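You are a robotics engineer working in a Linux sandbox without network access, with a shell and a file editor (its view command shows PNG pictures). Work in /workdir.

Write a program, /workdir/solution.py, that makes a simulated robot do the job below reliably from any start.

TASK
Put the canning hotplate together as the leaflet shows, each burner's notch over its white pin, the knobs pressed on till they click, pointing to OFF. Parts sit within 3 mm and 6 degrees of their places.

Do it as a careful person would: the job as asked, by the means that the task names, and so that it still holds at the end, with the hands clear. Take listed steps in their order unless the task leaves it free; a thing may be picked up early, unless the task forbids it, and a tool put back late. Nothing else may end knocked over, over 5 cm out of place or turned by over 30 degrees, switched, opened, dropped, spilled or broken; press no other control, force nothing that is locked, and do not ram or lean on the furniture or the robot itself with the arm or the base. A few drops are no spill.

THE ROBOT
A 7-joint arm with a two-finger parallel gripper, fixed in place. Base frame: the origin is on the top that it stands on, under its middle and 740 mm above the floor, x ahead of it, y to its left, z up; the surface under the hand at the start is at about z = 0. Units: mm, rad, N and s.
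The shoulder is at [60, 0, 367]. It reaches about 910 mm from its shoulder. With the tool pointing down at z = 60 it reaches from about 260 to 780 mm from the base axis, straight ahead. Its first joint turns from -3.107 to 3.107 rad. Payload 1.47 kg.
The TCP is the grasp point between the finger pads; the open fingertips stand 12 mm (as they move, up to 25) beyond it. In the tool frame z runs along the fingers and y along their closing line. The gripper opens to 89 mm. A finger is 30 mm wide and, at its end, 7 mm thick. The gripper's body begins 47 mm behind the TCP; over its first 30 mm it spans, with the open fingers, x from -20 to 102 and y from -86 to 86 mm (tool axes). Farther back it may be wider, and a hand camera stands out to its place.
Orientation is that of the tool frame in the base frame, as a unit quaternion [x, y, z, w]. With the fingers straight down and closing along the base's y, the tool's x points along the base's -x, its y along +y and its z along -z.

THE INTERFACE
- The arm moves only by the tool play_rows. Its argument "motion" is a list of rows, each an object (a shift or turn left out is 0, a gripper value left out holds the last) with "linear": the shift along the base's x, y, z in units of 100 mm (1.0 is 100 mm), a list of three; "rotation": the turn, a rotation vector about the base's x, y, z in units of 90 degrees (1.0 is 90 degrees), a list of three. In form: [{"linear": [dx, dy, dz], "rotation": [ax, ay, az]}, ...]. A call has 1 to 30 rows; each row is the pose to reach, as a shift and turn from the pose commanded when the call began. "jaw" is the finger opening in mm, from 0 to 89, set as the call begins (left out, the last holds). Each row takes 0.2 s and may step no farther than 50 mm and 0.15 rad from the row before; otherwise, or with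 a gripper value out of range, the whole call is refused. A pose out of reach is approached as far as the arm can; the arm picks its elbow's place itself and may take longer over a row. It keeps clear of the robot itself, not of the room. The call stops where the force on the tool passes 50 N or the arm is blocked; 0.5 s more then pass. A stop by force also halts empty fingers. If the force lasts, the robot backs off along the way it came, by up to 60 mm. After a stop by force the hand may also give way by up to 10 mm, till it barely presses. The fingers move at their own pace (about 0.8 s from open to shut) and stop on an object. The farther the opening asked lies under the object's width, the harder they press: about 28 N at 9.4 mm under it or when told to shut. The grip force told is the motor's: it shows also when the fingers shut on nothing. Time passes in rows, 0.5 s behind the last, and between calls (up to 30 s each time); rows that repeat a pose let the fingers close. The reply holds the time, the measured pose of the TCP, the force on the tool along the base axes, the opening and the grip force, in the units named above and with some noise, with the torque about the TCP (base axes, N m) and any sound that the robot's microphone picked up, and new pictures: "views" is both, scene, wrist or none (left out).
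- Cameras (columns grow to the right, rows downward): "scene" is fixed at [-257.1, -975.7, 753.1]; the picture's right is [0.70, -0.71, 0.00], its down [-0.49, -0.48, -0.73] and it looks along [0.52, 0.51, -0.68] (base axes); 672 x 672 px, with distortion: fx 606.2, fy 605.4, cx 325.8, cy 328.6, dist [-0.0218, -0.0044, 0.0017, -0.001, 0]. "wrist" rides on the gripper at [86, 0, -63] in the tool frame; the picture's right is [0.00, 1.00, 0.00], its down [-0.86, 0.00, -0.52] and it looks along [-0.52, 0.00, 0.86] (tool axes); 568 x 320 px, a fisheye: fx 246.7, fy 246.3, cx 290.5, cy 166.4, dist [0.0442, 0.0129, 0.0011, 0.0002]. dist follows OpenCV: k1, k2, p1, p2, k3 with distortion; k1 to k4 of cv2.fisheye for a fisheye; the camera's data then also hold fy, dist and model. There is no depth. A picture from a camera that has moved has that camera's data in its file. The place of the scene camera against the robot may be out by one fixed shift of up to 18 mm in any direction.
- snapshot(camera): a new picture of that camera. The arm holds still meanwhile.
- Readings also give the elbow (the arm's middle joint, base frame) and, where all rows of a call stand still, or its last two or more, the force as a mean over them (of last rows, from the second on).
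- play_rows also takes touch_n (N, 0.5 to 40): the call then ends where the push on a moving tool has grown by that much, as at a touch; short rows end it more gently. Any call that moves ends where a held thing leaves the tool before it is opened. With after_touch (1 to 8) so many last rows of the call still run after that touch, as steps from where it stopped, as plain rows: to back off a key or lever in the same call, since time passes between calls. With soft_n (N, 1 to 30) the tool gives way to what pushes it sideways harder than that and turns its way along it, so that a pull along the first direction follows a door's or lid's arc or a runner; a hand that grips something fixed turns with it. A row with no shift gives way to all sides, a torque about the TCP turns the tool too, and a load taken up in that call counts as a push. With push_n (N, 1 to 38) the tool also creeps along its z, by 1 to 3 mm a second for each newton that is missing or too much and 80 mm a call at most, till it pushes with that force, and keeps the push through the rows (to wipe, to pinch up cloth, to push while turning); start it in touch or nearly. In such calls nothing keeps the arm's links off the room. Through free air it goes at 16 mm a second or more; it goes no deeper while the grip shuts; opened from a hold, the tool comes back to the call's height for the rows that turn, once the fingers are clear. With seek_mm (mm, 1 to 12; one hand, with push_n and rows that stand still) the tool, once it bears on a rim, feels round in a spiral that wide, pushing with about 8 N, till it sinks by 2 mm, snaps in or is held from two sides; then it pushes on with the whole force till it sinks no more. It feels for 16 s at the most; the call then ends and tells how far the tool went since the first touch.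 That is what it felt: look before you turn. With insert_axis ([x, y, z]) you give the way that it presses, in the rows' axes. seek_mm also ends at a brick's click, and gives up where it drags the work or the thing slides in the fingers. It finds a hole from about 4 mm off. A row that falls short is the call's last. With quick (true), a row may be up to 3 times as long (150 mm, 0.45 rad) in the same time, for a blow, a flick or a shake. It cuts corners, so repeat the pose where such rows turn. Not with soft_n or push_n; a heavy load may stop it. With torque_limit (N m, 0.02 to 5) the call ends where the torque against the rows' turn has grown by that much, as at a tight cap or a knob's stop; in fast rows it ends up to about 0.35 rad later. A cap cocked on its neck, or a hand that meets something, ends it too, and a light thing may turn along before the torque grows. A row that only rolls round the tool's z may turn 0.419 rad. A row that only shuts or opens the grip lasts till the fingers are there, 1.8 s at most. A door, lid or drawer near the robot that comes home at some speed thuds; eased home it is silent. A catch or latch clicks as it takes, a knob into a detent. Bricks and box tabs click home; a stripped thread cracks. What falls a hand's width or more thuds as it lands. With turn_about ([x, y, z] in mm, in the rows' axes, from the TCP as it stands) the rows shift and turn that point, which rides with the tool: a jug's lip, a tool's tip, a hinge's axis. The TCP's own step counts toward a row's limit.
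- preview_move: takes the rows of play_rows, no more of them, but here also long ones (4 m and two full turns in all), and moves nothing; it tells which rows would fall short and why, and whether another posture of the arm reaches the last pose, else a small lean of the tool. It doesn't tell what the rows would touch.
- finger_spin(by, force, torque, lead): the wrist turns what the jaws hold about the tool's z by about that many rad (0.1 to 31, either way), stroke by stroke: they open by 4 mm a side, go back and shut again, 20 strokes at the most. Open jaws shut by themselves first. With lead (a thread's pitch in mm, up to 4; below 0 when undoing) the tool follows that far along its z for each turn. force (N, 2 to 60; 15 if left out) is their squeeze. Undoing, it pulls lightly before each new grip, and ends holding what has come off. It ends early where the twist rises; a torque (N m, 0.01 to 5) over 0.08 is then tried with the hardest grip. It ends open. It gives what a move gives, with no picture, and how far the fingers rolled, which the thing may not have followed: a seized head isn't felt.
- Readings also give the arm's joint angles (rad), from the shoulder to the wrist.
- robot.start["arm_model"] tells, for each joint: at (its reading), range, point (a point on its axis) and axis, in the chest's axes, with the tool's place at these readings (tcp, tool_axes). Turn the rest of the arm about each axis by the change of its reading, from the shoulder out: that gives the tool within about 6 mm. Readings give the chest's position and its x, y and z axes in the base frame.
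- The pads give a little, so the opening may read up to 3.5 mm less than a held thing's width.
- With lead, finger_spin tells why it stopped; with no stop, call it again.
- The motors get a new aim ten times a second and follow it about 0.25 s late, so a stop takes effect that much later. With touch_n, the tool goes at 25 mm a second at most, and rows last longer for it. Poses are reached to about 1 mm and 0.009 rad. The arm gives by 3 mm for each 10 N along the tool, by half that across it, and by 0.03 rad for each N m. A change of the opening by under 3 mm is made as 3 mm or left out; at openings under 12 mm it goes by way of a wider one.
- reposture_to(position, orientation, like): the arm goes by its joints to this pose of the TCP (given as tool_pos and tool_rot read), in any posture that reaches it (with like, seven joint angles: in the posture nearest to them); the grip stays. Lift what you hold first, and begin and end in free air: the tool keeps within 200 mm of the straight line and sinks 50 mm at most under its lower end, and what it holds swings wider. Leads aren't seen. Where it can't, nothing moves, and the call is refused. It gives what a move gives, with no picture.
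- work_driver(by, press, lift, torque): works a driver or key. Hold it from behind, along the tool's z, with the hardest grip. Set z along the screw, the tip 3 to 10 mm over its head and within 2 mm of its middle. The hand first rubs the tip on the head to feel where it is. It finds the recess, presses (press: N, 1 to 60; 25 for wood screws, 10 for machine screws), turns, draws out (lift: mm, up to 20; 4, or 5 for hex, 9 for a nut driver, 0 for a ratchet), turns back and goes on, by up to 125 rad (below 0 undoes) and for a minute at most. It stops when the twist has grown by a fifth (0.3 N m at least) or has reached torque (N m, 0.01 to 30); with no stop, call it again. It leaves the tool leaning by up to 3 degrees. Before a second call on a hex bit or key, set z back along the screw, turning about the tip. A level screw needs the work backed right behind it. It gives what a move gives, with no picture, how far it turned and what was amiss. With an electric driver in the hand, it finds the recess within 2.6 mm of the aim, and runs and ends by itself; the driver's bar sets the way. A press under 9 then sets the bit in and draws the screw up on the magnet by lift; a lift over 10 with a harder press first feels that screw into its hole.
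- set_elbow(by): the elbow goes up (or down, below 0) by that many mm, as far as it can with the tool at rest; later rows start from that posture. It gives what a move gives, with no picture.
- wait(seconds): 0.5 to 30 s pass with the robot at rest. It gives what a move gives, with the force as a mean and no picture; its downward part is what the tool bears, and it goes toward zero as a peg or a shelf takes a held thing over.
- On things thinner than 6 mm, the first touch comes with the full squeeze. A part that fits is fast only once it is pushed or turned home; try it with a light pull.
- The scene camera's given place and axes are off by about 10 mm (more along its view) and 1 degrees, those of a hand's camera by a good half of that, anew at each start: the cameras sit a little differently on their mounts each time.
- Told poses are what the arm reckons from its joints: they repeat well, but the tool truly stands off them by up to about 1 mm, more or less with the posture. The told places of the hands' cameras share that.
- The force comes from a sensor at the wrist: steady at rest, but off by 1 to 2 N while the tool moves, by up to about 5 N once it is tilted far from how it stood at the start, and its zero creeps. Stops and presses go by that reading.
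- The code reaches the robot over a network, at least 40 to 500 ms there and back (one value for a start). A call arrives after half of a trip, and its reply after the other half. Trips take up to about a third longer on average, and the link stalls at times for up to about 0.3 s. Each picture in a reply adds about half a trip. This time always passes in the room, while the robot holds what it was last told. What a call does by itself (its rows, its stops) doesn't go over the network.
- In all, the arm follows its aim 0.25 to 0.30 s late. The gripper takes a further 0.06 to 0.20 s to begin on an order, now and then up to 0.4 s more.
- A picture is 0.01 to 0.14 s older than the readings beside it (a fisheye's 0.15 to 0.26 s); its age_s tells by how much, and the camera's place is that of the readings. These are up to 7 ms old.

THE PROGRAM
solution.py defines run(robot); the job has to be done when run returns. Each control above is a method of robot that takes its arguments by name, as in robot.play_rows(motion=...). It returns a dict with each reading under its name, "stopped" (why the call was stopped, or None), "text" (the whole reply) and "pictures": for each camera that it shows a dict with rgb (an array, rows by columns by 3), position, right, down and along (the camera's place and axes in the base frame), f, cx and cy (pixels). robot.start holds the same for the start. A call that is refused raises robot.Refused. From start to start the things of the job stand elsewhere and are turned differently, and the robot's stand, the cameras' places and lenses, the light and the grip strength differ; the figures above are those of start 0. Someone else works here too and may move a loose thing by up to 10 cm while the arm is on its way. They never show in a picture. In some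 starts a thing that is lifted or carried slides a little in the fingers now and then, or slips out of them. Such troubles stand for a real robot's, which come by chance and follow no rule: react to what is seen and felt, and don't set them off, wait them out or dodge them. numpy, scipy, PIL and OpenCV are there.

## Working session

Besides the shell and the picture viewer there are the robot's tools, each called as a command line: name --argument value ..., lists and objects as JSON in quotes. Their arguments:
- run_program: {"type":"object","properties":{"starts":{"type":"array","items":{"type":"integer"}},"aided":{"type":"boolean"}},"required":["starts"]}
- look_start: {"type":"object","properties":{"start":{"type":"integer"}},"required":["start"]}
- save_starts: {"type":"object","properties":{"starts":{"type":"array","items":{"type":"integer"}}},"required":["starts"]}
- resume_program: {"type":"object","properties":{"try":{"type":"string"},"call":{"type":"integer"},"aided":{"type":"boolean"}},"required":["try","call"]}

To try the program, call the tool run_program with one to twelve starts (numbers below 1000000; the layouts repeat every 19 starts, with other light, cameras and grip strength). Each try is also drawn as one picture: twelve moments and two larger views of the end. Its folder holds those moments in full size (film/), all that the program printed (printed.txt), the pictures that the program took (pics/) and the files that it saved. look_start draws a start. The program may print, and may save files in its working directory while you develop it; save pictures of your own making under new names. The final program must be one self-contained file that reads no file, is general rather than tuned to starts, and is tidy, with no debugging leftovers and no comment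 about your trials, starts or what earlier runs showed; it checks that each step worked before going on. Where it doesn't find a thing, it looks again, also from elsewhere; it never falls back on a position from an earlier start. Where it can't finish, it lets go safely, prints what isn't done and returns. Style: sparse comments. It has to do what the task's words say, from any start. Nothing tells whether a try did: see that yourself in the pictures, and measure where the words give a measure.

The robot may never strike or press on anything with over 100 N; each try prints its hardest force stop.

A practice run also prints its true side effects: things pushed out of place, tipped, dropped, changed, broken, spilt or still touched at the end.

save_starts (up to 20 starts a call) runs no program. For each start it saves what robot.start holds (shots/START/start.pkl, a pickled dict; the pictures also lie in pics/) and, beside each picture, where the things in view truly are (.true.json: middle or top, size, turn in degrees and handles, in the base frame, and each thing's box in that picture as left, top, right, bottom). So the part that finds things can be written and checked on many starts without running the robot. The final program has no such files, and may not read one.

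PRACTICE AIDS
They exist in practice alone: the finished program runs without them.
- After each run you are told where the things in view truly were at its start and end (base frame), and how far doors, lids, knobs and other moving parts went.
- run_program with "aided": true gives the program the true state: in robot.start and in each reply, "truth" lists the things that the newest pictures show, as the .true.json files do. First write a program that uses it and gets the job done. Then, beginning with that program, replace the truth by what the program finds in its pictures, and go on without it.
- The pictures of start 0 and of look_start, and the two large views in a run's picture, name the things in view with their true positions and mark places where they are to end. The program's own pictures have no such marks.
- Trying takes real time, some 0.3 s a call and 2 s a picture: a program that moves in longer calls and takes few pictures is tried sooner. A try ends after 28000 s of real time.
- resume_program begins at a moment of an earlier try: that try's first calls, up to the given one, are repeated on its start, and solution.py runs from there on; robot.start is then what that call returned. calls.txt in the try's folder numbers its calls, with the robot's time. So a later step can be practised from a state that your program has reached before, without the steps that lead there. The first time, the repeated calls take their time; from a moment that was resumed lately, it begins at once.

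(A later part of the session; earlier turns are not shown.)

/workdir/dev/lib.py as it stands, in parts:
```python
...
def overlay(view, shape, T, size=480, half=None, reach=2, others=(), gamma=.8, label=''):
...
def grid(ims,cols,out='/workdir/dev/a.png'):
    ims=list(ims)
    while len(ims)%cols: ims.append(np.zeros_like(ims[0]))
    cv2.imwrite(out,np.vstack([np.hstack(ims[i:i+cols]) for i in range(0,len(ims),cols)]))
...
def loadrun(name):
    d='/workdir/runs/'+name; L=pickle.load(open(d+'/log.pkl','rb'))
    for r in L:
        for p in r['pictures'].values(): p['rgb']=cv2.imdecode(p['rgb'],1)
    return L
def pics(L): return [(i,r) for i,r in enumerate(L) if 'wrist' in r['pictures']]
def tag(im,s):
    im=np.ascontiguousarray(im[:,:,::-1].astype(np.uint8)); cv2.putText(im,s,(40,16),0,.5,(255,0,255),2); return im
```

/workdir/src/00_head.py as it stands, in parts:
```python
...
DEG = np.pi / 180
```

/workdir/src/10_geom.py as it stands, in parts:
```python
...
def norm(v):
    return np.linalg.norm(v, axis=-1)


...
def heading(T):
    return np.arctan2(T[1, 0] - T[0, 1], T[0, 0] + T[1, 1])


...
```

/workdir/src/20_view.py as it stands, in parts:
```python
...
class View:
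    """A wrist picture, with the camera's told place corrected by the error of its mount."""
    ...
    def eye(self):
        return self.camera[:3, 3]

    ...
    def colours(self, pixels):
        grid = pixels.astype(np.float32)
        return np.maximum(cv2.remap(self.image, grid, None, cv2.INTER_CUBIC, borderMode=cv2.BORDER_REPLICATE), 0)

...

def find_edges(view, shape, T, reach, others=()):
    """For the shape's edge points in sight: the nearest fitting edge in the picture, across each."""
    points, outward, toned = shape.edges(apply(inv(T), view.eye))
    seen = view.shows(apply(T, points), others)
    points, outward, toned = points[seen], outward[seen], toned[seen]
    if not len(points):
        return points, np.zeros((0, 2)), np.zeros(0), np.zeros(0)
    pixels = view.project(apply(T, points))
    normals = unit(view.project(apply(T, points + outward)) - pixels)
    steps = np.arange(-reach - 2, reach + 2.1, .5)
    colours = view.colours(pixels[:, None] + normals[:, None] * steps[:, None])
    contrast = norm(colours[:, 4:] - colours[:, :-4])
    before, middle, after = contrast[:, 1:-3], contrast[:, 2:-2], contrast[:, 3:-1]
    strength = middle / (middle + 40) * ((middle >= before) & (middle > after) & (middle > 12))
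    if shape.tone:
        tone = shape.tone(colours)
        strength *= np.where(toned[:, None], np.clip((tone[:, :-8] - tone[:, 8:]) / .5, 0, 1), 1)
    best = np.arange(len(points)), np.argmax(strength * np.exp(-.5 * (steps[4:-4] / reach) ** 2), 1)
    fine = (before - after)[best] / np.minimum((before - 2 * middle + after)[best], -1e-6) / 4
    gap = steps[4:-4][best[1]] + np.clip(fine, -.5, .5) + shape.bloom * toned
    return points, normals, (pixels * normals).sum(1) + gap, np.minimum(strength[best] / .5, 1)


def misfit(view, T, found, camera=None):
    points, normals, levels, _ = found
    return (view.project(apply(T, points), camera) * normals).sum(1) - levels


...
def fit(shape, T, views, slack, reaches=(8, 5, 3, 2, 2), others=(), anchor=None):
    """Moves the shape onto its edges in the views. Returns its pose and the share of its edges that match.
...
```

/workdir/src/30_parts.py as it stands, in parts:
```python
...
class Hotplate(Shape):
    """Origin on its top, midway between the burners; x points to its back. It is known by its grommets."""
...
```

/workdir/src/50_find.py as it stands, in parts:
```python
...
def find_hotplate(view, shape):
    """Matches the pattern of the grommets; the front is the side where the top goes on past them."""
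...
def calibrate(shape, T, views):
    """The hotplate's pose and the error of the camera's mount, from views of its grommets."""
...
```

run_program --starts '[1,8,12,14,15,18,22,29]' --aided true

```text
start 1: the program ran to its end; ended at 72 s after 30 calls; force stops 0; side effects: none; picture: runs/010_start1/film.png
truly, at the start (base frame, mm): canning hotplate middle [270.0, -330.0, 40.0], turned -90.0 degrees; drip ring middle [187.0, 55.0, 16.0], turned -90.0 degrees; large burner head middle [285.0, -580.0, 19.0], turned -125.0 degrees; large burner cap middle [380.0, -80.0, 16.0], turned -90.0 degrees; pan support middle [397.0, 98.0, 28.0], turned -3.0 degrees; drip ring middle [162.0, -759.0, 16.0], turned -69.0 degrees; small burner head middle [291.0, -22.0, 19.0], turned 31.0 degrees; small burner cap middle [383.0, -593.0, 16.0], turned 11.0 degrees; pan support middle [348.0, -713.0, 32.0], turned -90.0 degrees; canning hotplate knob middle [180.0, -80.0, 21.0], turned -50.0 degrees; canning hotplate knob middle [117.0, -587.0, 19.0], turned 14.0 degrees; canning hotplate leaflet middle [530.0, -330.0, 133.0], turned -90.0 degrees
truly, at the end (base frame, mm): canning hotplate middle [270.0, -330.0, 40.0], turned -90.0 degrees; drip ring middle [187.0, 55.0, 16.0], turned -90.0 degrees; large burner head middle [285.0, -580.0, 19.0], turned -125.0 degrees; large burner cap middle [380.0, -80.0, 16.0], turned -90.0 degrees; pan support middle [397.0, 98.0, 28.0], turned -3.0 degrees; drip ring middle [162.0, -759.0, 16.0], turned -69.0 degrees; small burner head middle [291.0, -22.0, 19.0], turned 31.0 degrees; small burner cap middle [383.0, -593.0, 16.0], turned 11.0 degrees; pan support middle [348.0, -713.0, 32.0],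 turned -90.0 degrees; canning hotplate knob middle [180.0, -80.0, 21.0], turned -50.0 degrees; canning hotplate knob middle [117.0, -587.0, 19.0], turned 14.0 degrees; burner board middle [275.0, 5.0, 4.0], turned -90.0 degrees; yellow napkin middle [541.0, 122.0, 21.0], its own corners [[591.0, 221.0, 6.0], [539.0, 141.0, 1.0], [532.0, 23.0, 1.0], [547.0, 140.0, 64.0]], 17% lying open
[21 t48] plate [ 289.9 -330.7   58. ] [-0.0, 0.0, -0.28] mount [-5.3  2.4 -3.2] [-0.1, 0.76, -0.04]
calls 31 real 95 cpu 7 sim 71.5

start 8: the simulator could not run this start; take another

start 12: the program ran to its end; ended at 68 s after 29 calls; force stops 0; side effects: none; picture: runs/010_start12/film.png
truly, at the start (base frame, mm): canning hotplate middle [332.0, -187.0, 40.0], turned -91.0 degrees; drip ring middle [237.0, 205.0, 16.0], turned -90.0 degrees; large burner head middle [335.0, -430.0, 19.0], turned -125.0 degrees; large burner cap middle [430.0, 70.0, 16.0], turned -90.0 degrees; pan support middle [484.0, 214.0, 28.0], turned -95.0 degrees; drip ring middle [183.0, -576.0, 16.0], turned 48.0 degrees; small burner head middle [335.0, 70.0, 19.0], turned -55.0 degrees; small burner cap middle [430.0, -430.0, 16.0], turned -90.0 degrees; pan support middle [438.0, -589.0, 28.0], turned -121.0 degrees; canning hotplate knob middle [230.0, 70.0, 21.0], turned -50.0 degrees; canning hotplate knob middle [222.0, -438.0, 21.0], turned 157.0 degrees; canning hotplate leaflet middle [585.0, -157.0, 133.0], turned -91.0 degrees; burner board middle [325.0, 155.0, 4.0], turned -90.0 degrees
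truly, at the end (base frame, mm): canning hotplate middle [332.0, -187.0, 40.0], turned -91.0 degrees; drip ring middle [237.0, 205.0, 16.0], turned -90.0 degrees; large burner head middle [335.0, -430.0, 19.0], turned -125.0 degrees; large burner cap middle [430.0, 70.0, 16.0], turned -90.0 degrees; pan support middle [484.0, 214.0, 28.0], turned -95.0 degrees; drip ring middle [183.0, -576.0, 16.0], turned 48.0 degrees; small burner head middle [335.0, 70.0, 19.0], turned -55.0 degrees; small burner cap middle [430.0, -430.0, 16.0], turned -90.0 degrees; pan support middle [438.0, -589.0, 28.0], turned -121.0 degrees; canning hotplate knob middle [230.0, 70.0, 21.0], turned -50.0 degrees; canning hotplate knob middle [222.0, -438.0, 21.0], turned 157.0 degrees; burner board middle [325.0, 155.0, 4.0], turned -90.0 degrees
[19 t42] plate [ 352.6 -187.7   57.9] [-0.04, -0.03, -0.59] mount [-3.2  0.9 -6.4] [-0.09, 0.34, 0.01]
calls 30 real 82 cpu 6 sim 67.6

start 14: the program ran to its end; ended at 71 s after 31 calls; force stops 0; side effects: none; picture: runs/010_start14/film.png
truly, at the start (base frame, mm): canning hotplate middle [270.0, -330.0, 40.0], turned -90.0 degrees; drip ring middle [187.0, 55.0, 16.0], turned -90.0 degrees; large burner head middle [279.0, -568.0, 19.0], turned 75.0 degrees; large burner cap middle [359.0, -78.0, 16.0], turned -117.0 degrees; pan support middle [401.0, 65.0, 28.0], turned -18.0 degrees; drip ring middle [172.0, -708.0, 16.0], turned -126.0 degrees; small burner head middle [274.0, -69.0, 19.0], turned -106.0 degrees; small burner cap middle [415.0, -599.0, 16.0], turned 159.0 degrees; pan support middle [413.0, -740.0, 28.0], turned 131.0 degrees; canning hotplate knob middle [180.0, -80.0, 21.0], turned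 -50.0 degrees; canning hotplate knob middle [116.0, -585.0, 18.0], turned 128.0 degrees; canning hotplate leaflet middle [530.0, -330.0, 133.0], turned -90.0 degrees; burner board middle [275.0, 5.0, 4.0], turned -90.0 degrees; yellow napkin middle [542.0, 122.0, 20.0], its own corners [[589.0, 223.0, 5.0], [538.0, 141.0, 1.0], [531.0, 23.0, 1.0], [548.0, 141.0, 63.0]], 17% lying open
truly, at the end (base frame, mm): canning hotplate middle [270.0, -330.0, 40.0], turned -90.0 degrees; drip ring middle [187.0, 55.0, 16.0], turned -90.0 degrees; large burner head middle [279.0, -568.0, 19.0], turned 75.0 degrees; large burner cap middle [359.0, -78.0, 16.0], turned -117.0 degrees; pan support middle [401.0, 65.0, 28.0], turned -18.0 degrees; drip ring middle [172.0, -708.0, 16.0], turned -126.0 degrees; small burner head middle [274.0, -69.0, 19.0], turned -106.0 degrees; small burner cap middle [415.0, -599.0, 16.0], turned 159.0 degrees; pan support middle [413.0, -740.0, 28.0], turned 131.0 degrees; canning hotplate knob middle [180.0, -80.0, 21.0], turned -50.0 degrees; canning hotplate knob middle [116.0, -585.0, 18.0], turned 128.0 degrees; burner board middle [275.0, 5.0, 4.0], turned -90.0 degrees; yellow napkin middle [542.0, 122.0, 20.0], its own corners [[589.0, 223.0, 5.0], [538.0, 141.0, 1.0], [531.0, 23.0, 1.0], [548.0, 141.0, 63.0]], 17% lying open
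[22 t48] plate [ 290.6 -330.5   58.1] [-0.09, -0.09, -0.05] mount [ 2.4  9.4 -0.8] [-0.13, 0.66, 0.5]
calls 32 real 90 cpu 7 sim 70.8

start 15: the program ran to its end; ended at 71 s after 30 calls; force stops 0; side effects: none; picture: runs/010_start15/film.png
truly, at the start (base frame, mm): canning hotplate middle [274.0, -334.0, 40.0], turned -89.0 degrees; drip ring middle [187.0, 55.0, 16.0], turned -90.0 degrees; large burner head middle [271.0, -606.0, 19.0], turned -151.0 degrees; large burner cap middle [383.0, -64.0, 16.0], turned -76.0 degrees; pan support middle [365.0, 126.0, 28.0], turned -168.0 degrees; drip ring middle [115.0, -695.0, 15.0], turned -4.0 degrees; small burner head middle [289.0, -108.0, 19.0], turned 70.0 degrees; small burner cap middle [379.0, -564.0, 16.0], turned -89.0 degrees; pan support middle [388.0, -755.0, 28.0], turned -39.0 degrees; canning hotplate knob middle [180.0, -80.0, 21.0], turned -50.0 degrees; canning hotplate knob middle [67.0, -567.0, 13.0], turned 38.0 degrees; canning hotplate leaflet middle [530.0, -330.0, 133.0], turned -90.0 degrees
truly, at the end (base frame, mm): canning hotplate middle [274.0, -334.0, 40.0], turned -89.0 degrees; drip ring middle [187.0, 55.0, 16.0], turned -90.0 degrees; large burner head middle [271.0, -606.0, 19.0], turned -151.0 degrees; large burner cap middle [383.0, -64.0, 16.0], turned -76.0 degrees; pan support middle [365.0, 126.0, 28.0], turned -168.0 degrees; drip ring middle [115.0, -695.0, 15.0], turned -4.0 degrees; small burner head middle [289.0, -108.0, 19.0], turned 70.0 degrees; small burner cap middle [379.0, -564.0, 16.0], turned -89.0 degrees; pan support middle [388.0, -755.0, 28.0], turned -39.0 degrees; canning hotplate knob middle [180.0, -80.0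, 21.0], turned -50.0 degrees; canning hotplate knob middle [67.0, -567.0, 13.0], turned 38.0 degrees; burner board middle [275.0, 5.0, 4.0], turned -90.0 degrees; yellow napkin middle [541.0, 122.0, 21.0], its own corners [[591.0, 221.0, 6.0], [539.0, 141.0, 1.0], [532.0, 23.0, 1.0], [547.0, 140.0, 64.0]], 17% lying open
[21 t47] plate [ 293.3 -334.5   57.4] [0.06, 0.05, 0.38] mount [ 1.   1.1 -6.8] [0.07, 0.51, 0.63]
calls 31 real 93 cpu 7 sim 70.6

start 18: the program ran to its end; ended at 56 s after 26 calls; force stops 0; side effects: none; picture: runs/010_start18/film.png
truly, at the start (base frame, mm): canning hotplate middle [288.0, -337.0, 40.0], turned -92.0 degrees; drip ring middle [187.0, 55.0, 16.0], turned -90.0 degrees; large burner head middle [285.0, -580.0, 19.0], turned -125.0 degrees; large burner cap middle [380.0, -80.0, 16.0], turned -90.0 degrees; pan support middle [372.0, 141.0, 28.0], turned -16.0 degrees; drip ring middle [166.0, -761.0, 16.0], turned 179.0 degrees; small burner head middle [353.0, 5.0, 19.0], turned 121.0 degrees; small burner cap middle [380.0, -580.0, 16.0], turned -90.0 degrees; pan support middle [357.0, -764.0, 28.0], turned -22.0 degrees; canning hotplate knob middle [180.0, -80.0, 21.0], turned -50.0 degrees; canning hotplate knob middle [126.0, -568.0, 21.0], turned -12.0 degrees; second burner board middle [275.0, -665.0, 4.0], turned -90.0 degrees
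truly, at the end (base frame, mm): canning hotplate middle [288.0, -337.0, 40.0], turned -92.0 degrees; drip ring middle [187.0, 55.0, 16.0], turned -90.0 degrees; large burner head middle [285.0, -580.0, 19.0], turned -125.0 degrees; large burner cap middle [380.0, -80.0, 16.0], turned -90.0 degrees; pan support middle [372.0, 141.0, 28.0], turned -16.0 degrees; drip ring middle [166.0, -761.0, 16.0], turned 179.0 degrees; small burner head middle [353.0, 5.0, 19.0], turned 121.0 degrees; small burner cap middle [380.0, -580.0, 16.0], turned -90.0 degrees; pan support middle [357.0, -764.0, 28.0], turned -22.0 degrees; canning hotplate knob middle [180.0, -80.0, 21.0], turned -50.0 degrees; canning hotplate knob middle [126.0, -568.0, 21.0], turned -12.0 degrees; burner board middle [275.0, 5.0, 4.0], turned -90.0 degrees; yellow napkin middle [541.0, 122.0, 21.0], its own corners [[591.0, 221.0, 6.0], [539.0, 141.0, 1.0], [532.0, 23.0, 1.0], [547.0, 140.0, 64.0]], 17% lying open
[18 t37] plate [ 308.1 -338.2   57.5] [-0.03, -0.02, -1.53] mount [-0.8 -0.4 -2.1] [0.02, -0.04, 0.24]
calls 27 real 71 cpu 6 sim 56.1

start 22: the simulator could not run this start; take another

start 29: the program ran to its end; ended at 68 s after 31 calls; force stops 0; side effects: none; picture: runs/010_start29/film.png
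truly, at the start (base frame, mm): canning hotplate middle [270.0, -330.0, 40.0], turned -90.0 degrees; drip ring middle [187.0, 55.0, 16.0], turned -90.0 degrees; large burner head middle [237.0, -570.0, 19.0], turned 161.0 degrees; large burner cap middle [395.0, -65.0, 16.0], turned 82.0 degrees; pan support middle [364.0, 103.0, 28.0], turned -76.0 degrees; drip ring middle [145.0, -752.0, 16.0], turned 126.0 degrees; small burner head middle [285.0, -80.0, 19.0], turned -55.0 degrees; small burner cap middle [351.0, -600.0, 16.0], turned -79.0 degrees; pan support middle [397.0, -745.0, 28.0], turned -129.0 degrees; canning hotplate knob middle [180.0, -80.0, 21.0], turned -50.0 degrees; canning hotplate knob middle [75.0, -591.0, 13.0], turned -168.0 degrees; canning hotplate leaflet middle [530.0, -330.0, 133.0], turned -90.0 degrees; burner board middle [275.0, 5.0, 4.0], turned -90.0 degrees; yellow napkin middle [541.0, 122.0, 21.0], its own corners [[591.0, 222.0, 6.0], [538.0, 141.0, 1.0], [531.0, 23.0, 1.0], [547.0, 140.0, 64.0]], 17% lying open
truly, at the end (base frame, mm): canning hotplate middle [270.0, -330.0, 40.0], turned -90.0 degrees; drip ring middle [187.0, 55.0, 16.0], turned -90.0 degrees; large burner head middle [237.0, -570.0, 19.0], turned 161.0 degrees; large burner cap middle [395.0, -65.0, 16.0], turned 82.0 degrees; pan support middle [364.0, 103.0, 28.0], turned -76.0 degrees; drip ring middle [145.0, -752.0, 16.0], turned 126.0 degrees; small burner head middle [285.0, -80.0, 19.0], turned -55.0 degrees; small burner cap middle [351.0, -600.0, 16.0], turned -79.0 degrees; pan support middle [397.0, -745.0, 28.0], turned -129.0 degrees; canning hotplate knob middle [180.0, -80.0, 21.0], turned -50.0 degrees; canning hotplate knob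 middle [75.0, -591.0, 13.0], turned -168.0 degrees; burner board middle [275.0, 5.0, 4.0], turned -90.0 degrees; yellow napkin middle [541.0, 122.0, 21.0], its own corners [[591.0, 222.0, 6.0], [538.0, 141.0, 1.0], [531.0, 23.0, 1.0], [547.0, 140.0, 64.0]], 17% lying open
[22 t46] plate [ 290.7 -330.7   58.2] [-0.03, -0.07, -0.06] mount [ 2.3  0.8 -0.9] [-0.51, 0.06, 0.13]
calls 32 real 91 cpu 7 sim 68.2
```

```bash
cd /workdir; ls -la --time-style=full-iso runs/ | tail -14; for s in 8 22; do ls -la --time-style=full-iso runs/010_start$s runs/010_start$s/* 2>&1 | head -20; done; ps aux --sort=-%cpu | head -5; uptime
```

```text
drwxr-xr-x  4 agent agent 4096 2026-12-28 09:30:47.212866494 +0000 006_start17
drwxr-xr-x  4 agent agent 4096 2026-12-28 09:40:10.292887074 +0000 007_start17
drwxr-xr-x  4 agent agent 4096 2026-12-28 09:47:33.576903275 +0000 008_start17
drwxr-xr-x  4 agent agent 4096 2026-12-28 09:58:03.204926288 +0000 009_start0
drwxr-xr-x  4 agent agent 4096 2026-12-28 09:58:15.208926726 +0000 009_start13
drwxr-xr-x  4 agent agent 4096 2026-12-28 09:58:00.512926189 +0000 009_start4
drwxr-xr-x  4 agent agent 4096 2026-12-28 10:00:55.764932595 +0000 010_start1
drwxr-xr-x  4 agent agent 4096 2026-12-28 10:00:57.924932674 +0000 010_start12
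drwxr-xr-x  4 agent agent 4096 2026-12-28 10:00:50.708932410 +0000 010_start14
drwxr-xr-x  4 agent agent 4096 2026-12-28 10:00:52.888932490 +0000 010_start15
drwxr-xr-x  4 agent agent 4096 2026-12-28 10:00:50.200717686 +0000 010_start18
drwxr-xr-x  4 agent agent 4096 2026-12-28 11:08:55.297081698 +0000 010_start22
drwxr-xr-x  4 agent agent 4096 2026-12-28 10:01:11.316933163 +0000 010_start29
drwxr-xr-x  4 agent agent 4096 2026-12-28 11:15:37.317096392 +0000 010_start8
-rw-r--r-- 1 agent agent 5672382 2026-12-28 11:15:37.322672303 +0000 runs/010_start8/log.pkl
-rw-r--r-- 1 agent agent    1218 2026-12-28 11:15:37.322672303 +0000 runs/010_start8/printed.txt
-rw-r--r-- 1 agent agent   33356 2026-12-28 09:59:09.709455686 +0000 runs/010_start8/solution.py

runs/010_start8:
total 5596
drwxr-xr-x  4 agent agent    4096 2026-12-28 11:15:37.317096392 +0000 .
drwxr-xr-x 20 agent agent    4096 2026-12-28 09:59:31.904929530 +0000 ..
drwxr-xr-x  2 agent agent    4096 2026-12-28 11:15:37.381096394 +0000 .link
-rw-r--r--  1 agent agent 5672382 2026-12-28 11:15:37.322672303 +0000 log.pkl
drwxr-xr-x  2 agent agent    4096 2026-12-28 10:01:24.604019296 +0000 pics
-rw-r--r--  1 agent agent    1218 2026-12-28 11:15:37.322672303 +0000 printed.txt
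-rw-r--r--  1 agent agent   33356 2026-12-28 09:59:09.709455686 +0000 solution.py

runs/010_start8/pics:
total 5972
drwxr-xr-x 2 agent agent   4096 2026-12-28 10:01:24.604019296 +0000 .
drwxr-xr-x 4 agent agent   4096 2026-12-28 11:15:37.317096392 +0000 ..
-rw-r--r-- 1 agent agent    278 1970-01-01 00:00:00.000000000 +0000 000_scene.json
-rw-r--r-- 1 agent agent 753221 1970-01-01 00:00:00.000000000 +0000 000_scene.png
-rw-r--r-- 1 agent agent 5207754 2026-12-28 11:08:55.302267825 +0000 runs/010_start22/log.pkl
-rw-r--r-- 1 agent agent    1218 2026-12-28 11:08:55.302267825 +0000 runs/010_start22/printed.txt
-rw-r--r-- 1 agent agent   33356 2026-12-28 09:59:30.805493669 +0000 runs/010_start22/solution.py

runs/010_start22:
total 5144
drwxr-xr-x  4 agent agent    4096 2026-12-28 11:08:55.297081698 +0000 .
drwxr-xr-x 20 agent agent    4096 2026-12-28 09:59:31.904929530 +0000 ..
drwxr-xr-x  2 agent agent    4096 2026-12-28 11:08:55.373081701 +0000 .link
-rw-r--r--  1 agent agent 5207754 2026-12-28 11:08:55.302267825 +0000 log.pkl
drwxr-xr-x  2 agent agent    4096 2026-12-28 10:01:34.357974974 +0000 pics
-rw-r--r--  1 agent agent    1218 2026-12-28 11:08:55.302267825 +0000 printed.txt
-rw-r--r--  1 agent agent   33356 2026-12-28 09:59:30.805493669 +0000 solution.py

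runs/010_start22/pics:
total 5244
drwxr-xr-x 2 agent agent   4096 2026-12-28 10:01:34.357974974 +0000 .
drwxr-xr-x 4 agent agent   4096 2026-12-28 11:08:55.297081698 +0000 ..
-rw-r--r-- 1 agent agent    273 1970-01-01 00:00:00.000000000 +0000 000_scene.json
-rw-r--r-- 1 agent agent 688576 1970-01-01 00:00:00.000000000 +0000 000_scene.png
USER       PID %CPU %MEM    VSZ   RSS TTY      STAT START   TIME COMMAND
root         1  0.2  0.3  65004 12848 ?        S<Ll 09:03   0:21 /process_api --firecracker-init --addr 0.0.0.0:2024 --max-ws-buffer-size 32768 --block-local-connections --log-vsock-port 5002 --control-vsock-port 5001 --listen-vsock-port 2024 --tcp-readiness-only --auth-required
root      1719  0.2  0.0      0     0 ?        I    09:49   0:11 [kdamond.0]
root      1455  0.0  0.0      0     0 ?        I    09:40   0:00 [kworker/1:2-virtio_vsock]
 11:18:23 up  2:14,  0 users,  load average: 0.06, 0.73, 1.37
```

```bash
cd /workdir; cat runs/010_start8/printed.txt runs/010_start22/printed.txt; cd dev; python3 - <<'E'
from lib import *
for n in ('010_start8','010_start22'):
    L=loadrun(n); print(n,len(L))
    for r in L[-6:]: print(r['call'],r['t'],r['tool_pos'],r['joint angles'],r['stopped'],len(r['kw'].get('motion',[])))
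E
ls -la --time-style=full-iso ../runs/010_start8/pics | tail -4
```

```text
Traceback (most recent call last):
  File "solution.py", line 760, in run
    try: _run(TAP)
         ~~~~^^^^^
  File "solution.py", line 732, in run
    b = Bench(Arm(robot)); b.find_plate()
                           ~~~~~~~~~~~~^^
  File "solution.py", line 719, in find_plate
    view = self.look(chain.base + around(azimuth, radius, 60), 400, 0, 24 * DEG)
  File "solution.py", line 708, in look
    self.travel(tools[np.argmin(cost)], 89)
    ~~~~~~~~~~~^^^^^^^^^^^^^^^^^^^^^^^^^^^^
  File "solution.py", line 689, in travel
    stopped = self.arm.play(self.arm.route(goal, points, self.obstacles()), **options)
                            ~~~~~~~~~~~~~~^^^^^^^^^^^^^^^^^^^^^^^^^^^^^^^^
  File "solution.py", line 580, in route
    lack = (needed - clearance(probes, points, obstacles)).max()
                     ~~~~~~~~~^^^^^^^^^^^^^^^^^^^^^^^^^^^
  File "solution.py", line 421, in clearance
    world = points @ frames[:, :3, :3].transpose(0, 2, 1) + frames[:, None, :3, 3]
            ~~~~~~~^~~~~~~~~~~~~~~~~~~~~~~~~~~~~~~~~~~~~~
numpy._core._exceptions._ArrayMemoryError: Unable to allocate 8.89 GiB for an array with shape (214797, 1852, 3) and data type float64

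calls 43 real 4586 cpu 4114 sim 105.0
Traceback (most recent call last):
  File "solution.py", line 760, in run
    try: _run(TAP)
         ~~~~^^^^^
  File "solution.py", line 732, in run
    b = Bench(Arm(robot)); b.find_plate()
                           ~~~~~~~~~~~~^^
  File "solution.py", line 719, in find_plate
    view = self.look(chain.base + around(azimuth, radius, 60), 400, 0, 24 * DEG)
  File "solution.py", line 708, in look
    self.travel(tools[np.argmin(cost)], 89)
    ~~~~~~~~~~~^^^^^^^^^^^^^^^^^^^^^^^^^^^^
  File "solution.py", line 689, in travel
    stopped = self.arm.play(self.arm.route(goal, points, self.obstacles()), **options)
                            ~~~~~~~~~~~~~~^^^^^^^^^^^^^^^^^^^^^^^^^^^^^^^^
  File "solution.py", line 580, in route
    lack = (needed - clearance(probes, points, obstacles)).max()
                     ~~~~~~~~~^^^^^^^^^^^^^^^^^^^^^^^^^^^
  File "solution.py", line 421, in clearance
    world = points @ frames[:, :3, :3].transpose(0, 2, 1) + frames[:, None, :3, 3]
            ~~~~~~~^~~~~~~~~~~~~~~~~~~~~~~~~~~~~~~~~~~~~~
numpy._core._exceptions._ArrayMemoryError: Unable to allocate 8.23 GiB for an array with shape (198928, 1852, 3) and data type float64

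calls 43 real 4163 cpu 3702 sim 101.8
010_start8 43
reposture_to 85.9 [211.3, -355.3, 202.3] [-1.117, -0.07, -0.236, 2.557, 0.691, 0.724, 1.147] None 0
play_rows 86.8 [211.3, -355.3, 202.3] [-1.117, -0.07, -0.236, 2.557, 0.691, 0.724, 1.147] None 1
play_rows 94.4 [281.8, 24.1, 303.5] [-1.124, -1.733, 0.564, 2.978, 1.004, 1.84, -0.295] None 22
play_rows 98.2 [327.1, 266.0, 368.8] [-1.084, -1.866, 0.721, 2.505, 1.491, 2.128, -1.019] None 15
reposture_to 104.1 [326.9, 265.8, 368.8] [0.77, -0.66, 0.012, 2.649, 0.019, 0.73, -0.016] None 0
play_rows 105.0 [327.0, 265.8, 369.0] [0.768, -0.66, 0.012, 2.648, 0.021, 0.731, -0.016] None 1
010_start22 43
reposture_to 83.5 [216.4, -351.1, 200.2] [-1.241, -0.066, -0.094, 2.56, 0.698, 0.728, 1.134] None 0
play_rows 84.4 [216.4, -351.2, 200.4] [-1.239, -0.068, -0.096, 2.559, 0.698, 0.728, 1.134] None 1
play_rows 91.7 [285.7, 37.5, 306.9] [-1.112, -1.763, 0.583, 2.964, 1.038, 1.869, -0.346] None 22
play_rows 95.1 [327.5, 267.3, 369.2] [-1.082, -1.855, 0.724, 2.491, 1.48, 2.124, -1.016] None 14
reposture_to 101.0 [327.2, 267.3, 369.3] [0.771, -0.648, 0.012, 2.634, 0.016, 0.745, -0.01] None 0
play_rows 101.8 [327.7, 267.4, 369.1] [0.771, -0.646, 0.012, 2.632, 0.016, 0.745, -0.01] None 1
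-rw-r--r-- 1 agent agent    269 1970-01-01 00:00:00.000000000 +0000 051_wrist.json
-rw-r--r-- 1 agent agent 307406 1970-01-01 00:00:00.000000000 +0000 051_wrist.png
-rw-r--r-- 1 agent agent    273 1970-01-01 00:00:00.000000000 +0000 057_wrist.json
-rw-r--r-- 1 agent agent 305474 1970-01-01 00:00:00.000000000 +0000 057_wrist.png
```

```bash
cd /workdir/dev; cat > t4.py <<'E'
from lib import *
H=Hotplate(); ims=[]
for n in ('010_start8','010_start22'):
    P=pics(loadrun(n)); vs=[View(r,np.eye(4)) for i,r in P]
    for (i,r),v in list(zip(P,vs))[1:9]:
        T=find_hotplate(v,H); m=None
        if T is not None: T,m=fit(H,T,[v],(8,8,8,2,2,2),(4,3,2))
        print(n,i,None if T is None else (T[:3,3],heading(T)/DEG,m), r['joint angles'])
        if len(ims)<12 and i>5: ims.append(tag(v.image,f'{n} {i}'))
grid(ims,3)
E
timeout 100 python3 t4.py
```

```text
010_start8 3 (array([ 313.4 , -341.13,   57.98]), np.float64(-0.2898672913112907), np.float64(1.0)) [-0.682, -0.656, -0.098, 2.639, -0.096, 0.744, 0.072]
010_start8 5 (array([ 311.75, -341.78,   58.58]), np.float64(-0.22295003217886328), np.float64(0.9644670050761421)) [-0.819, -0.346, -0.161, 2.887, -0.182, 0.178, 0.124]
010_start8 7 (array([ 301.86, -334.94,   53.34]), np.float64(-0.6751826007720165), np.float64(0.8)) [-0.646, 0.073, 0.14, 2.372, -0.607, 0.871, -0.97]
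010_start8 9 (array([ 303.18, -333.79,   57.38]), np.float64(-0.253981919416074), np.float64(0.8877551020408163)) [-1.133, 0.302, -0.059, 2.155, 0.469, 0.953, -2.416]
010_start8 11 (array([ 310.35, -339.95,   52.87]), np.float64(-0.5497982639938919), np.float64(0.7959183673469388)) [-0.707, 0.721, -0.321, 1.386, 0.178, 1.525, -0.122]
010_start8 14 (array([ 305.22, -348.07,   57.42]), np.float64(-0.2935698008548532), np.float64(0.8673469387755102)) [-0.625, 0.136, -0.037, 2.424, -0.681, 0.707, 2.131]
010_start8 17 (array([ 301.77, -346.66,   53.19]), np.float64(-0.5678869607454595), np.float64(0.8303571428571429)) [-1.22, -0.077, -0.124, 2.567, 0.709, 0.723, 1.127]
010_start8 20 None [0.023, -0.661, -0.026, 2.648, -0.021, 0.733, 0.016]
010_start22 3 (array([ 310.16, -333.8 ,   67.58]), np.float64(1.1196899525323456), np.float64(1.0)) [-0.677, -0.654, -0.101, 2.639, -0.101, 0.737, 0.077]
010_start22 5 (array([ 310.49, -334.01,   66.98]), np.float64(1.2076504090958513), np.float64(0.9479166666666666)) [-0.824, -0.37, -0.154, 2.906, -0.195, 0.182, 0.134]
010_start22 7 (array([ 303.84, -325.98,   61.31]), np.float64(1.3570835541273327), np.float64(0.7373737373737373)) [-0.627, 0.063, 0.138, 2.388, -0.613, 0.883, -0.949]
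010_start22 9 (array([ 300.53, -329.69,   67.21]), np.float64(1.1292155417958727), np.float64(0.8478260869565217)) [-1.101, 0.284, -0.098, 2.182, 0.483, 0.955, -2.436]
010_start22 11 (array([ 313.86, -339.01,   62.  ]), np.float64(1.476198714929749), np.float64(0.7806122448979592)) [-0.679, 0.696, -0.346, 1.436, 0.19, 1.499, -0.133]
010_start22 14 (array([ 307.1 , -342.2 ,   67.22]), np.float64(1.1235050293297086), np.float64(0.8316326530612245)) [-0.581, 0.113, -0.082, 2.45, -0.663, 0.691, 2.121]
010_start22 17 (array([ 296.28, -343.02,   61.89]), np.float64(1.4326832620357364), np.float64(0.7767857142857143)) [-1.262, -0.094, -0.086, 2.585, 0.693, 0.721, 1.127]
010_start22 20 None [0.04, -0.654, -0.044, 2.641, -0.028, 0.738, 0.017]
```

View /workdir/dev/a.png

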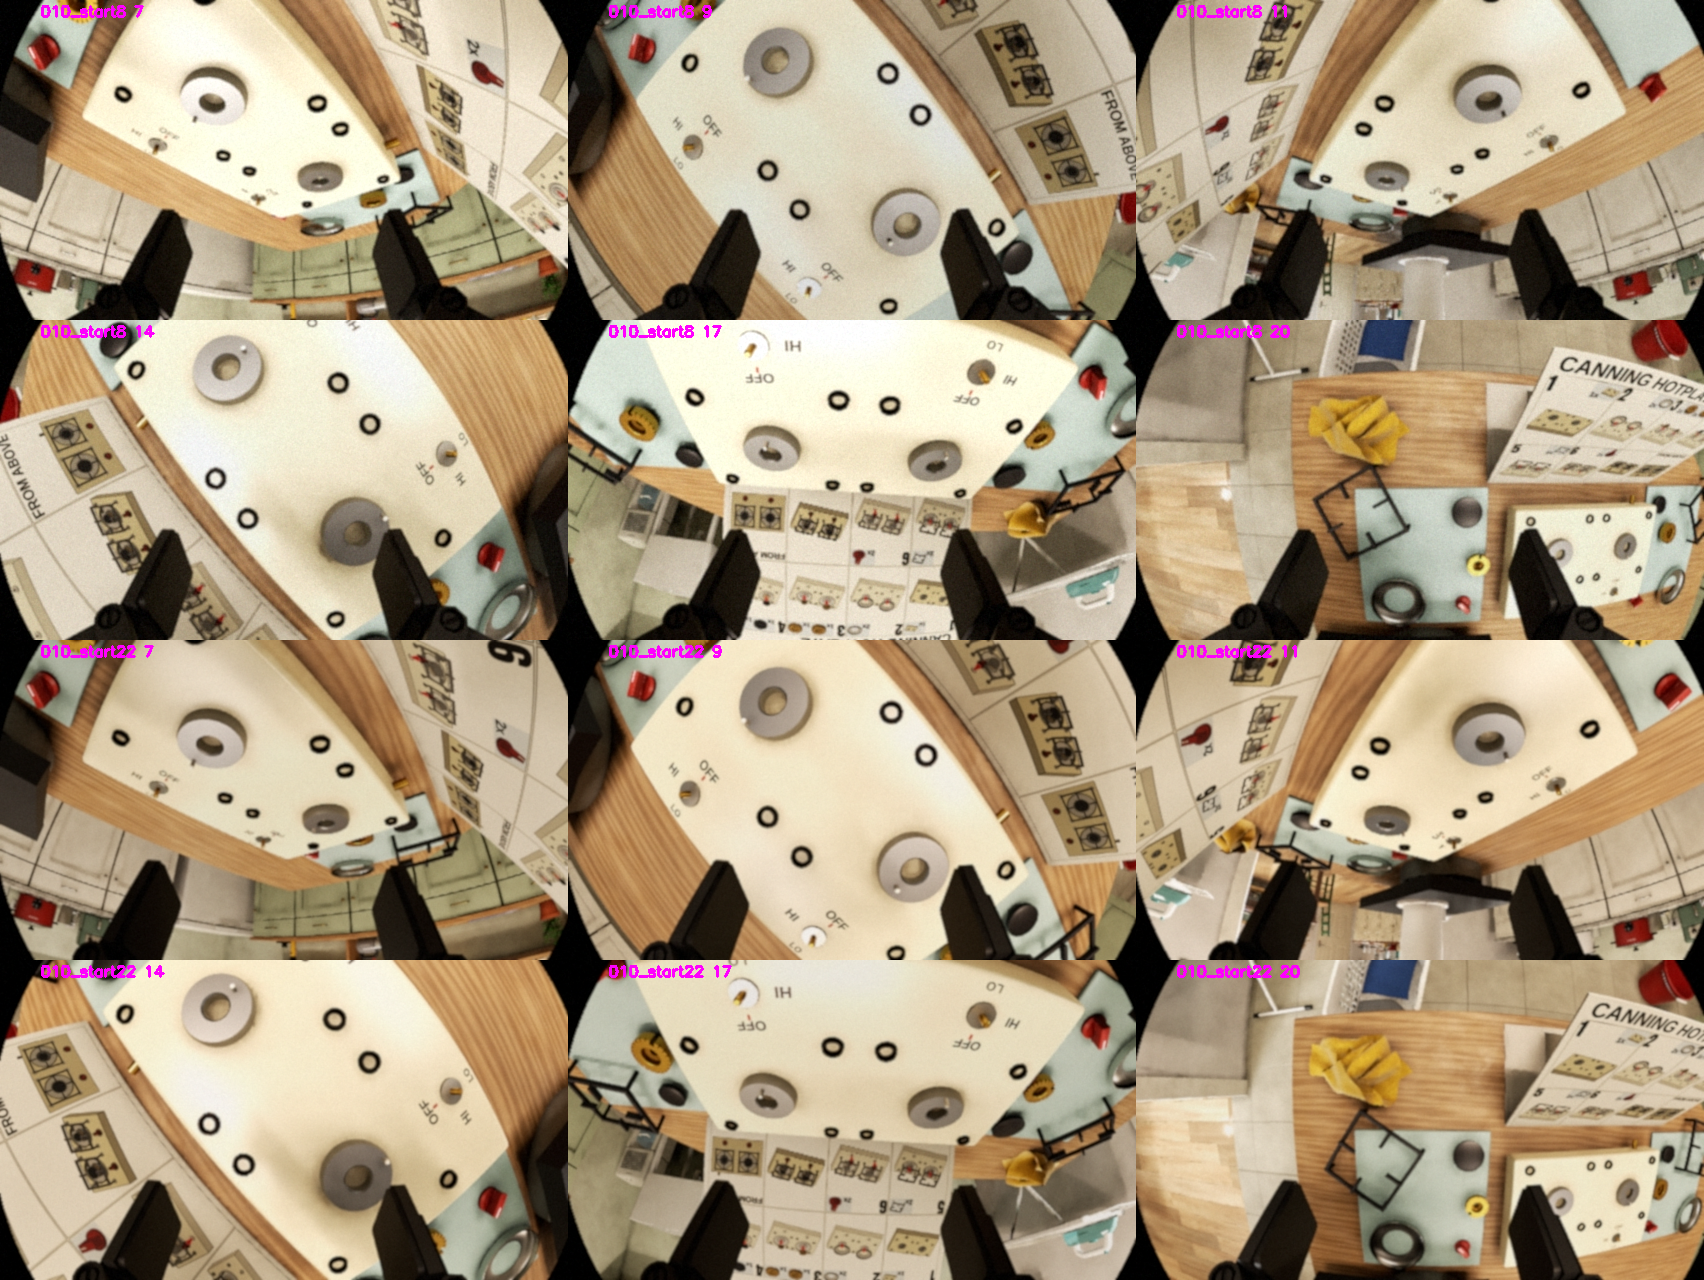

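```bash
cd /workdir/dev; cat > t5.py <<'E'
from lib import *
H=Hotplate(); ims=[]
for n in ('010_start8','010_start1'):
    P=pics(loadrun(n)); vs=[View(r,np.eye(4)) for i,r in P]
    k=[j for j,v in enumerate(vs) if j and find_hotplate(v,H) is not None][0]
    for v in vs[k+2:k+4]:
        T=find_hotplate(v,H); T,m=fit(H,T,[v],(8,8,8,2,2,2),(4,3,2))
        f=find_edges(v,H,T,2); r=misfit(v,T,f); print(m, np.mean(r[f[3]>.3]), np.std(r[f[3]>.3]), np.mean(f[3]>.3))
        for g in (0,1,4,7):
            class G(Hotplate):
                def __init__(s): s.solids=[H.solids[g]]
            ims.append(overlay(v,G(),T,380,half=20))
grid(ims,4)
E
timeout 100 python3 t5.py
```

```text
0.8 0.7756554951571161 0.4371951567320892 1.0
0.8877551020408163 0.6550732348871545 0.4325158411562586 1.0
1.0 0.2887513562638969 0.16585002264331297 1.0
1.0 0.2358411032544943 0.14599078098430707 1.0
```

View /workdir/dev/a.png

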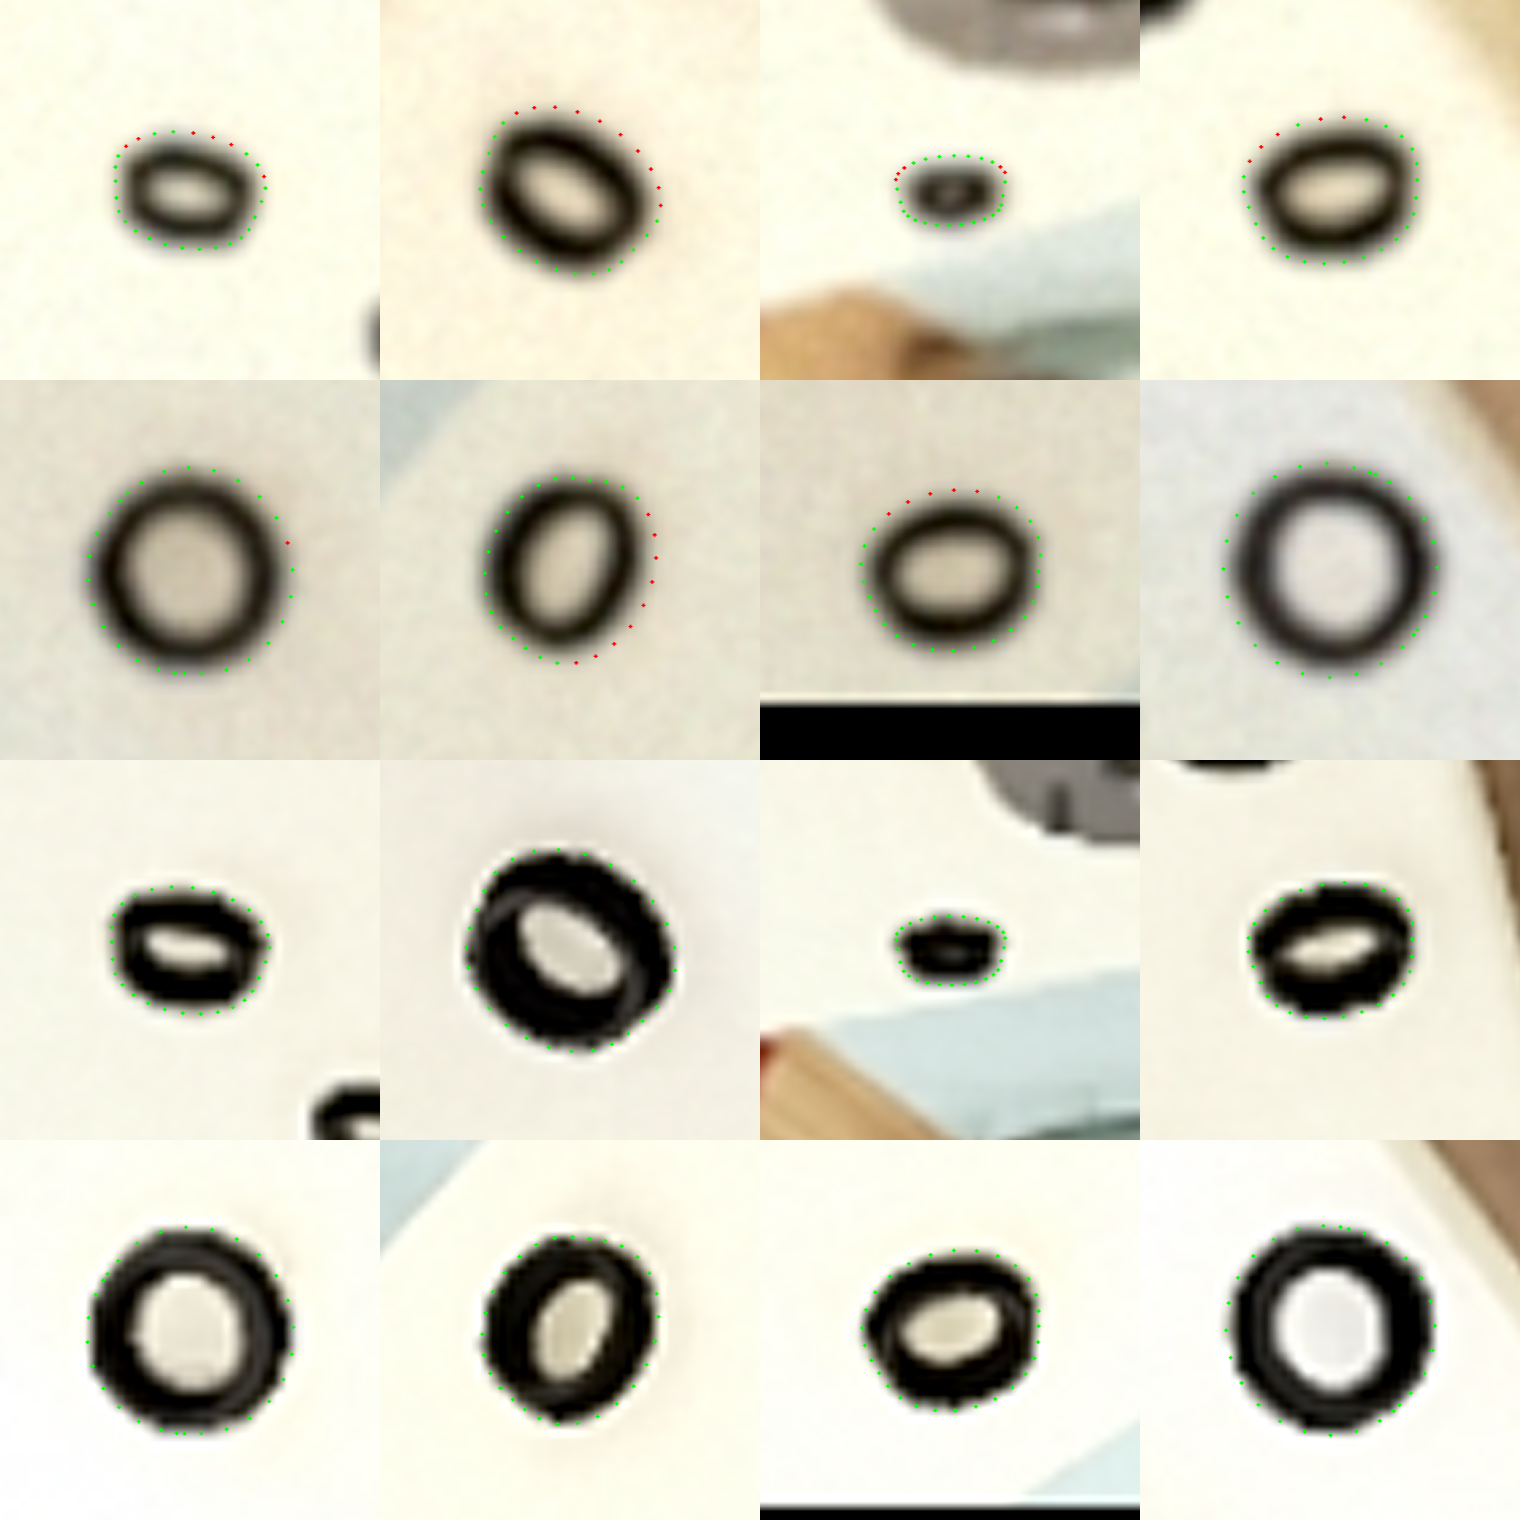

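```bash
cd /workdir; python3 - <<'E'
p='src/20_view.py'; s=open(p).read()
old=s[s.index("    contrast = norm(colours[:, 4:]"):s.index("    if shape.tone:")]
new='''    light = colours ** GAMMA
    slope = norm(light[:, 4:] - light[:, :-4])
    before, middle, after = slope[:, 1:-3], slope[:, 2:-2], slope[:, 3:-1]
    contrast = norm(colours[:, 7:-1] - colours[:, 1:-7])
    strength = contrast / (contrast + 50) * ((middle >= before) & (middle > after) & (contrast > 15))
'''
s=s.replace(old,new).replace("def find_edges","GAMMA = 2.2\n\n\ndef find_edges")
open(p,'w').write(s)
E
cd dev; cat > t6.py <<'E'
from lib import *
import lib, os
H=Hotplate()
names=[n for n in sorted(os.listdir('../runs')) if n[:3] in ('009','010')]
for n in names:
    P=pics(loadrun(n)); vs=[View(r,np.eye(4)) for i,r in P]
    k=[j for j,v in enumerate(vs) if j and find_hotplate(v,H) is not None][0]
    out=[]
    for g in (1,2.2):
        lib.GAMMA=g; R=[]
        for v in vs[k+1:k+7]:
            T=find_hotplate(v,H)
            if T is None: continue
            T,m=fit(H,T,[v],(8,8,8,2,2,2),(4,3,2))
            f=find_edges(v,H,T,2); R.append(misfit(v,T,f)[f[3]>.3])
        r=np.concatenate(R); out+= [r.mean(), r.std()]
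    T,M,m=calibrate(H,find_hotplate(vs[k],H),vs[k+1:k+7])
    print(n,np.array(out),T[:3,3],M[:3,3],round(m,2))
E
timeout 300 python3 t6.py
```

```text
009_start0 [ 0.23  0.15 -0.05  0.16] [ 289.37 -329.89   57.7 ] [-3.37  5.74 -3.73] 1.0
009_start13 [0.53 0.28 0.   0.13] [ 298.49 -233.42   57.22] [ 4.98 -2.33 -7.44] 0.98
009_start4 [ 0.34  0.15 -0.09  0.13] [339.86 119.42  58.36] [0.09 2.96 4.14] 1.0
010_start1 [ 0.27  0.16 -0.03  0.16] [ 289.86 -330.66   58.05] [-5.38  2.4  -3.04] 1.0
010_start12 [ 0.28  0.17 -0.04  0.16] [ 352.57 -187.69   57.97] [-3.13  0.79 -6.28] 1.0
010_start14 [ 0.38  0.23 -0.06  0.17] [ 290.61 -330.47   58.27] [ 2.17  9.55 -0.55] 0.99
010_start15 [0.48 0.21 0.02 0.16] [ 293.34 -334.54   57.63] [ 0.78  1.25 -6.55] 1.0
010_start18 [0.41 0.18 0.06 0.16] [ 308.16 -338.15   57.59] [-0.77 -0.34 -1.86] 1.0
010_start22 [0.72 0.47 0.01 0.16] [ 303.84 -335.97   59.1 ] [7.13 0.65 9.43] 1.0
010_start29 [ 0.3   0.17 -0.05  0.17] [ 290.66 -330.68   58.23] [ 2.21  0.92 -0.76] 1.0
010_start8 [0.7  0.43 0.02 0.16] [ 304.27 -340.87   57.95] [4.65 3.98 1.07] 0.99
```

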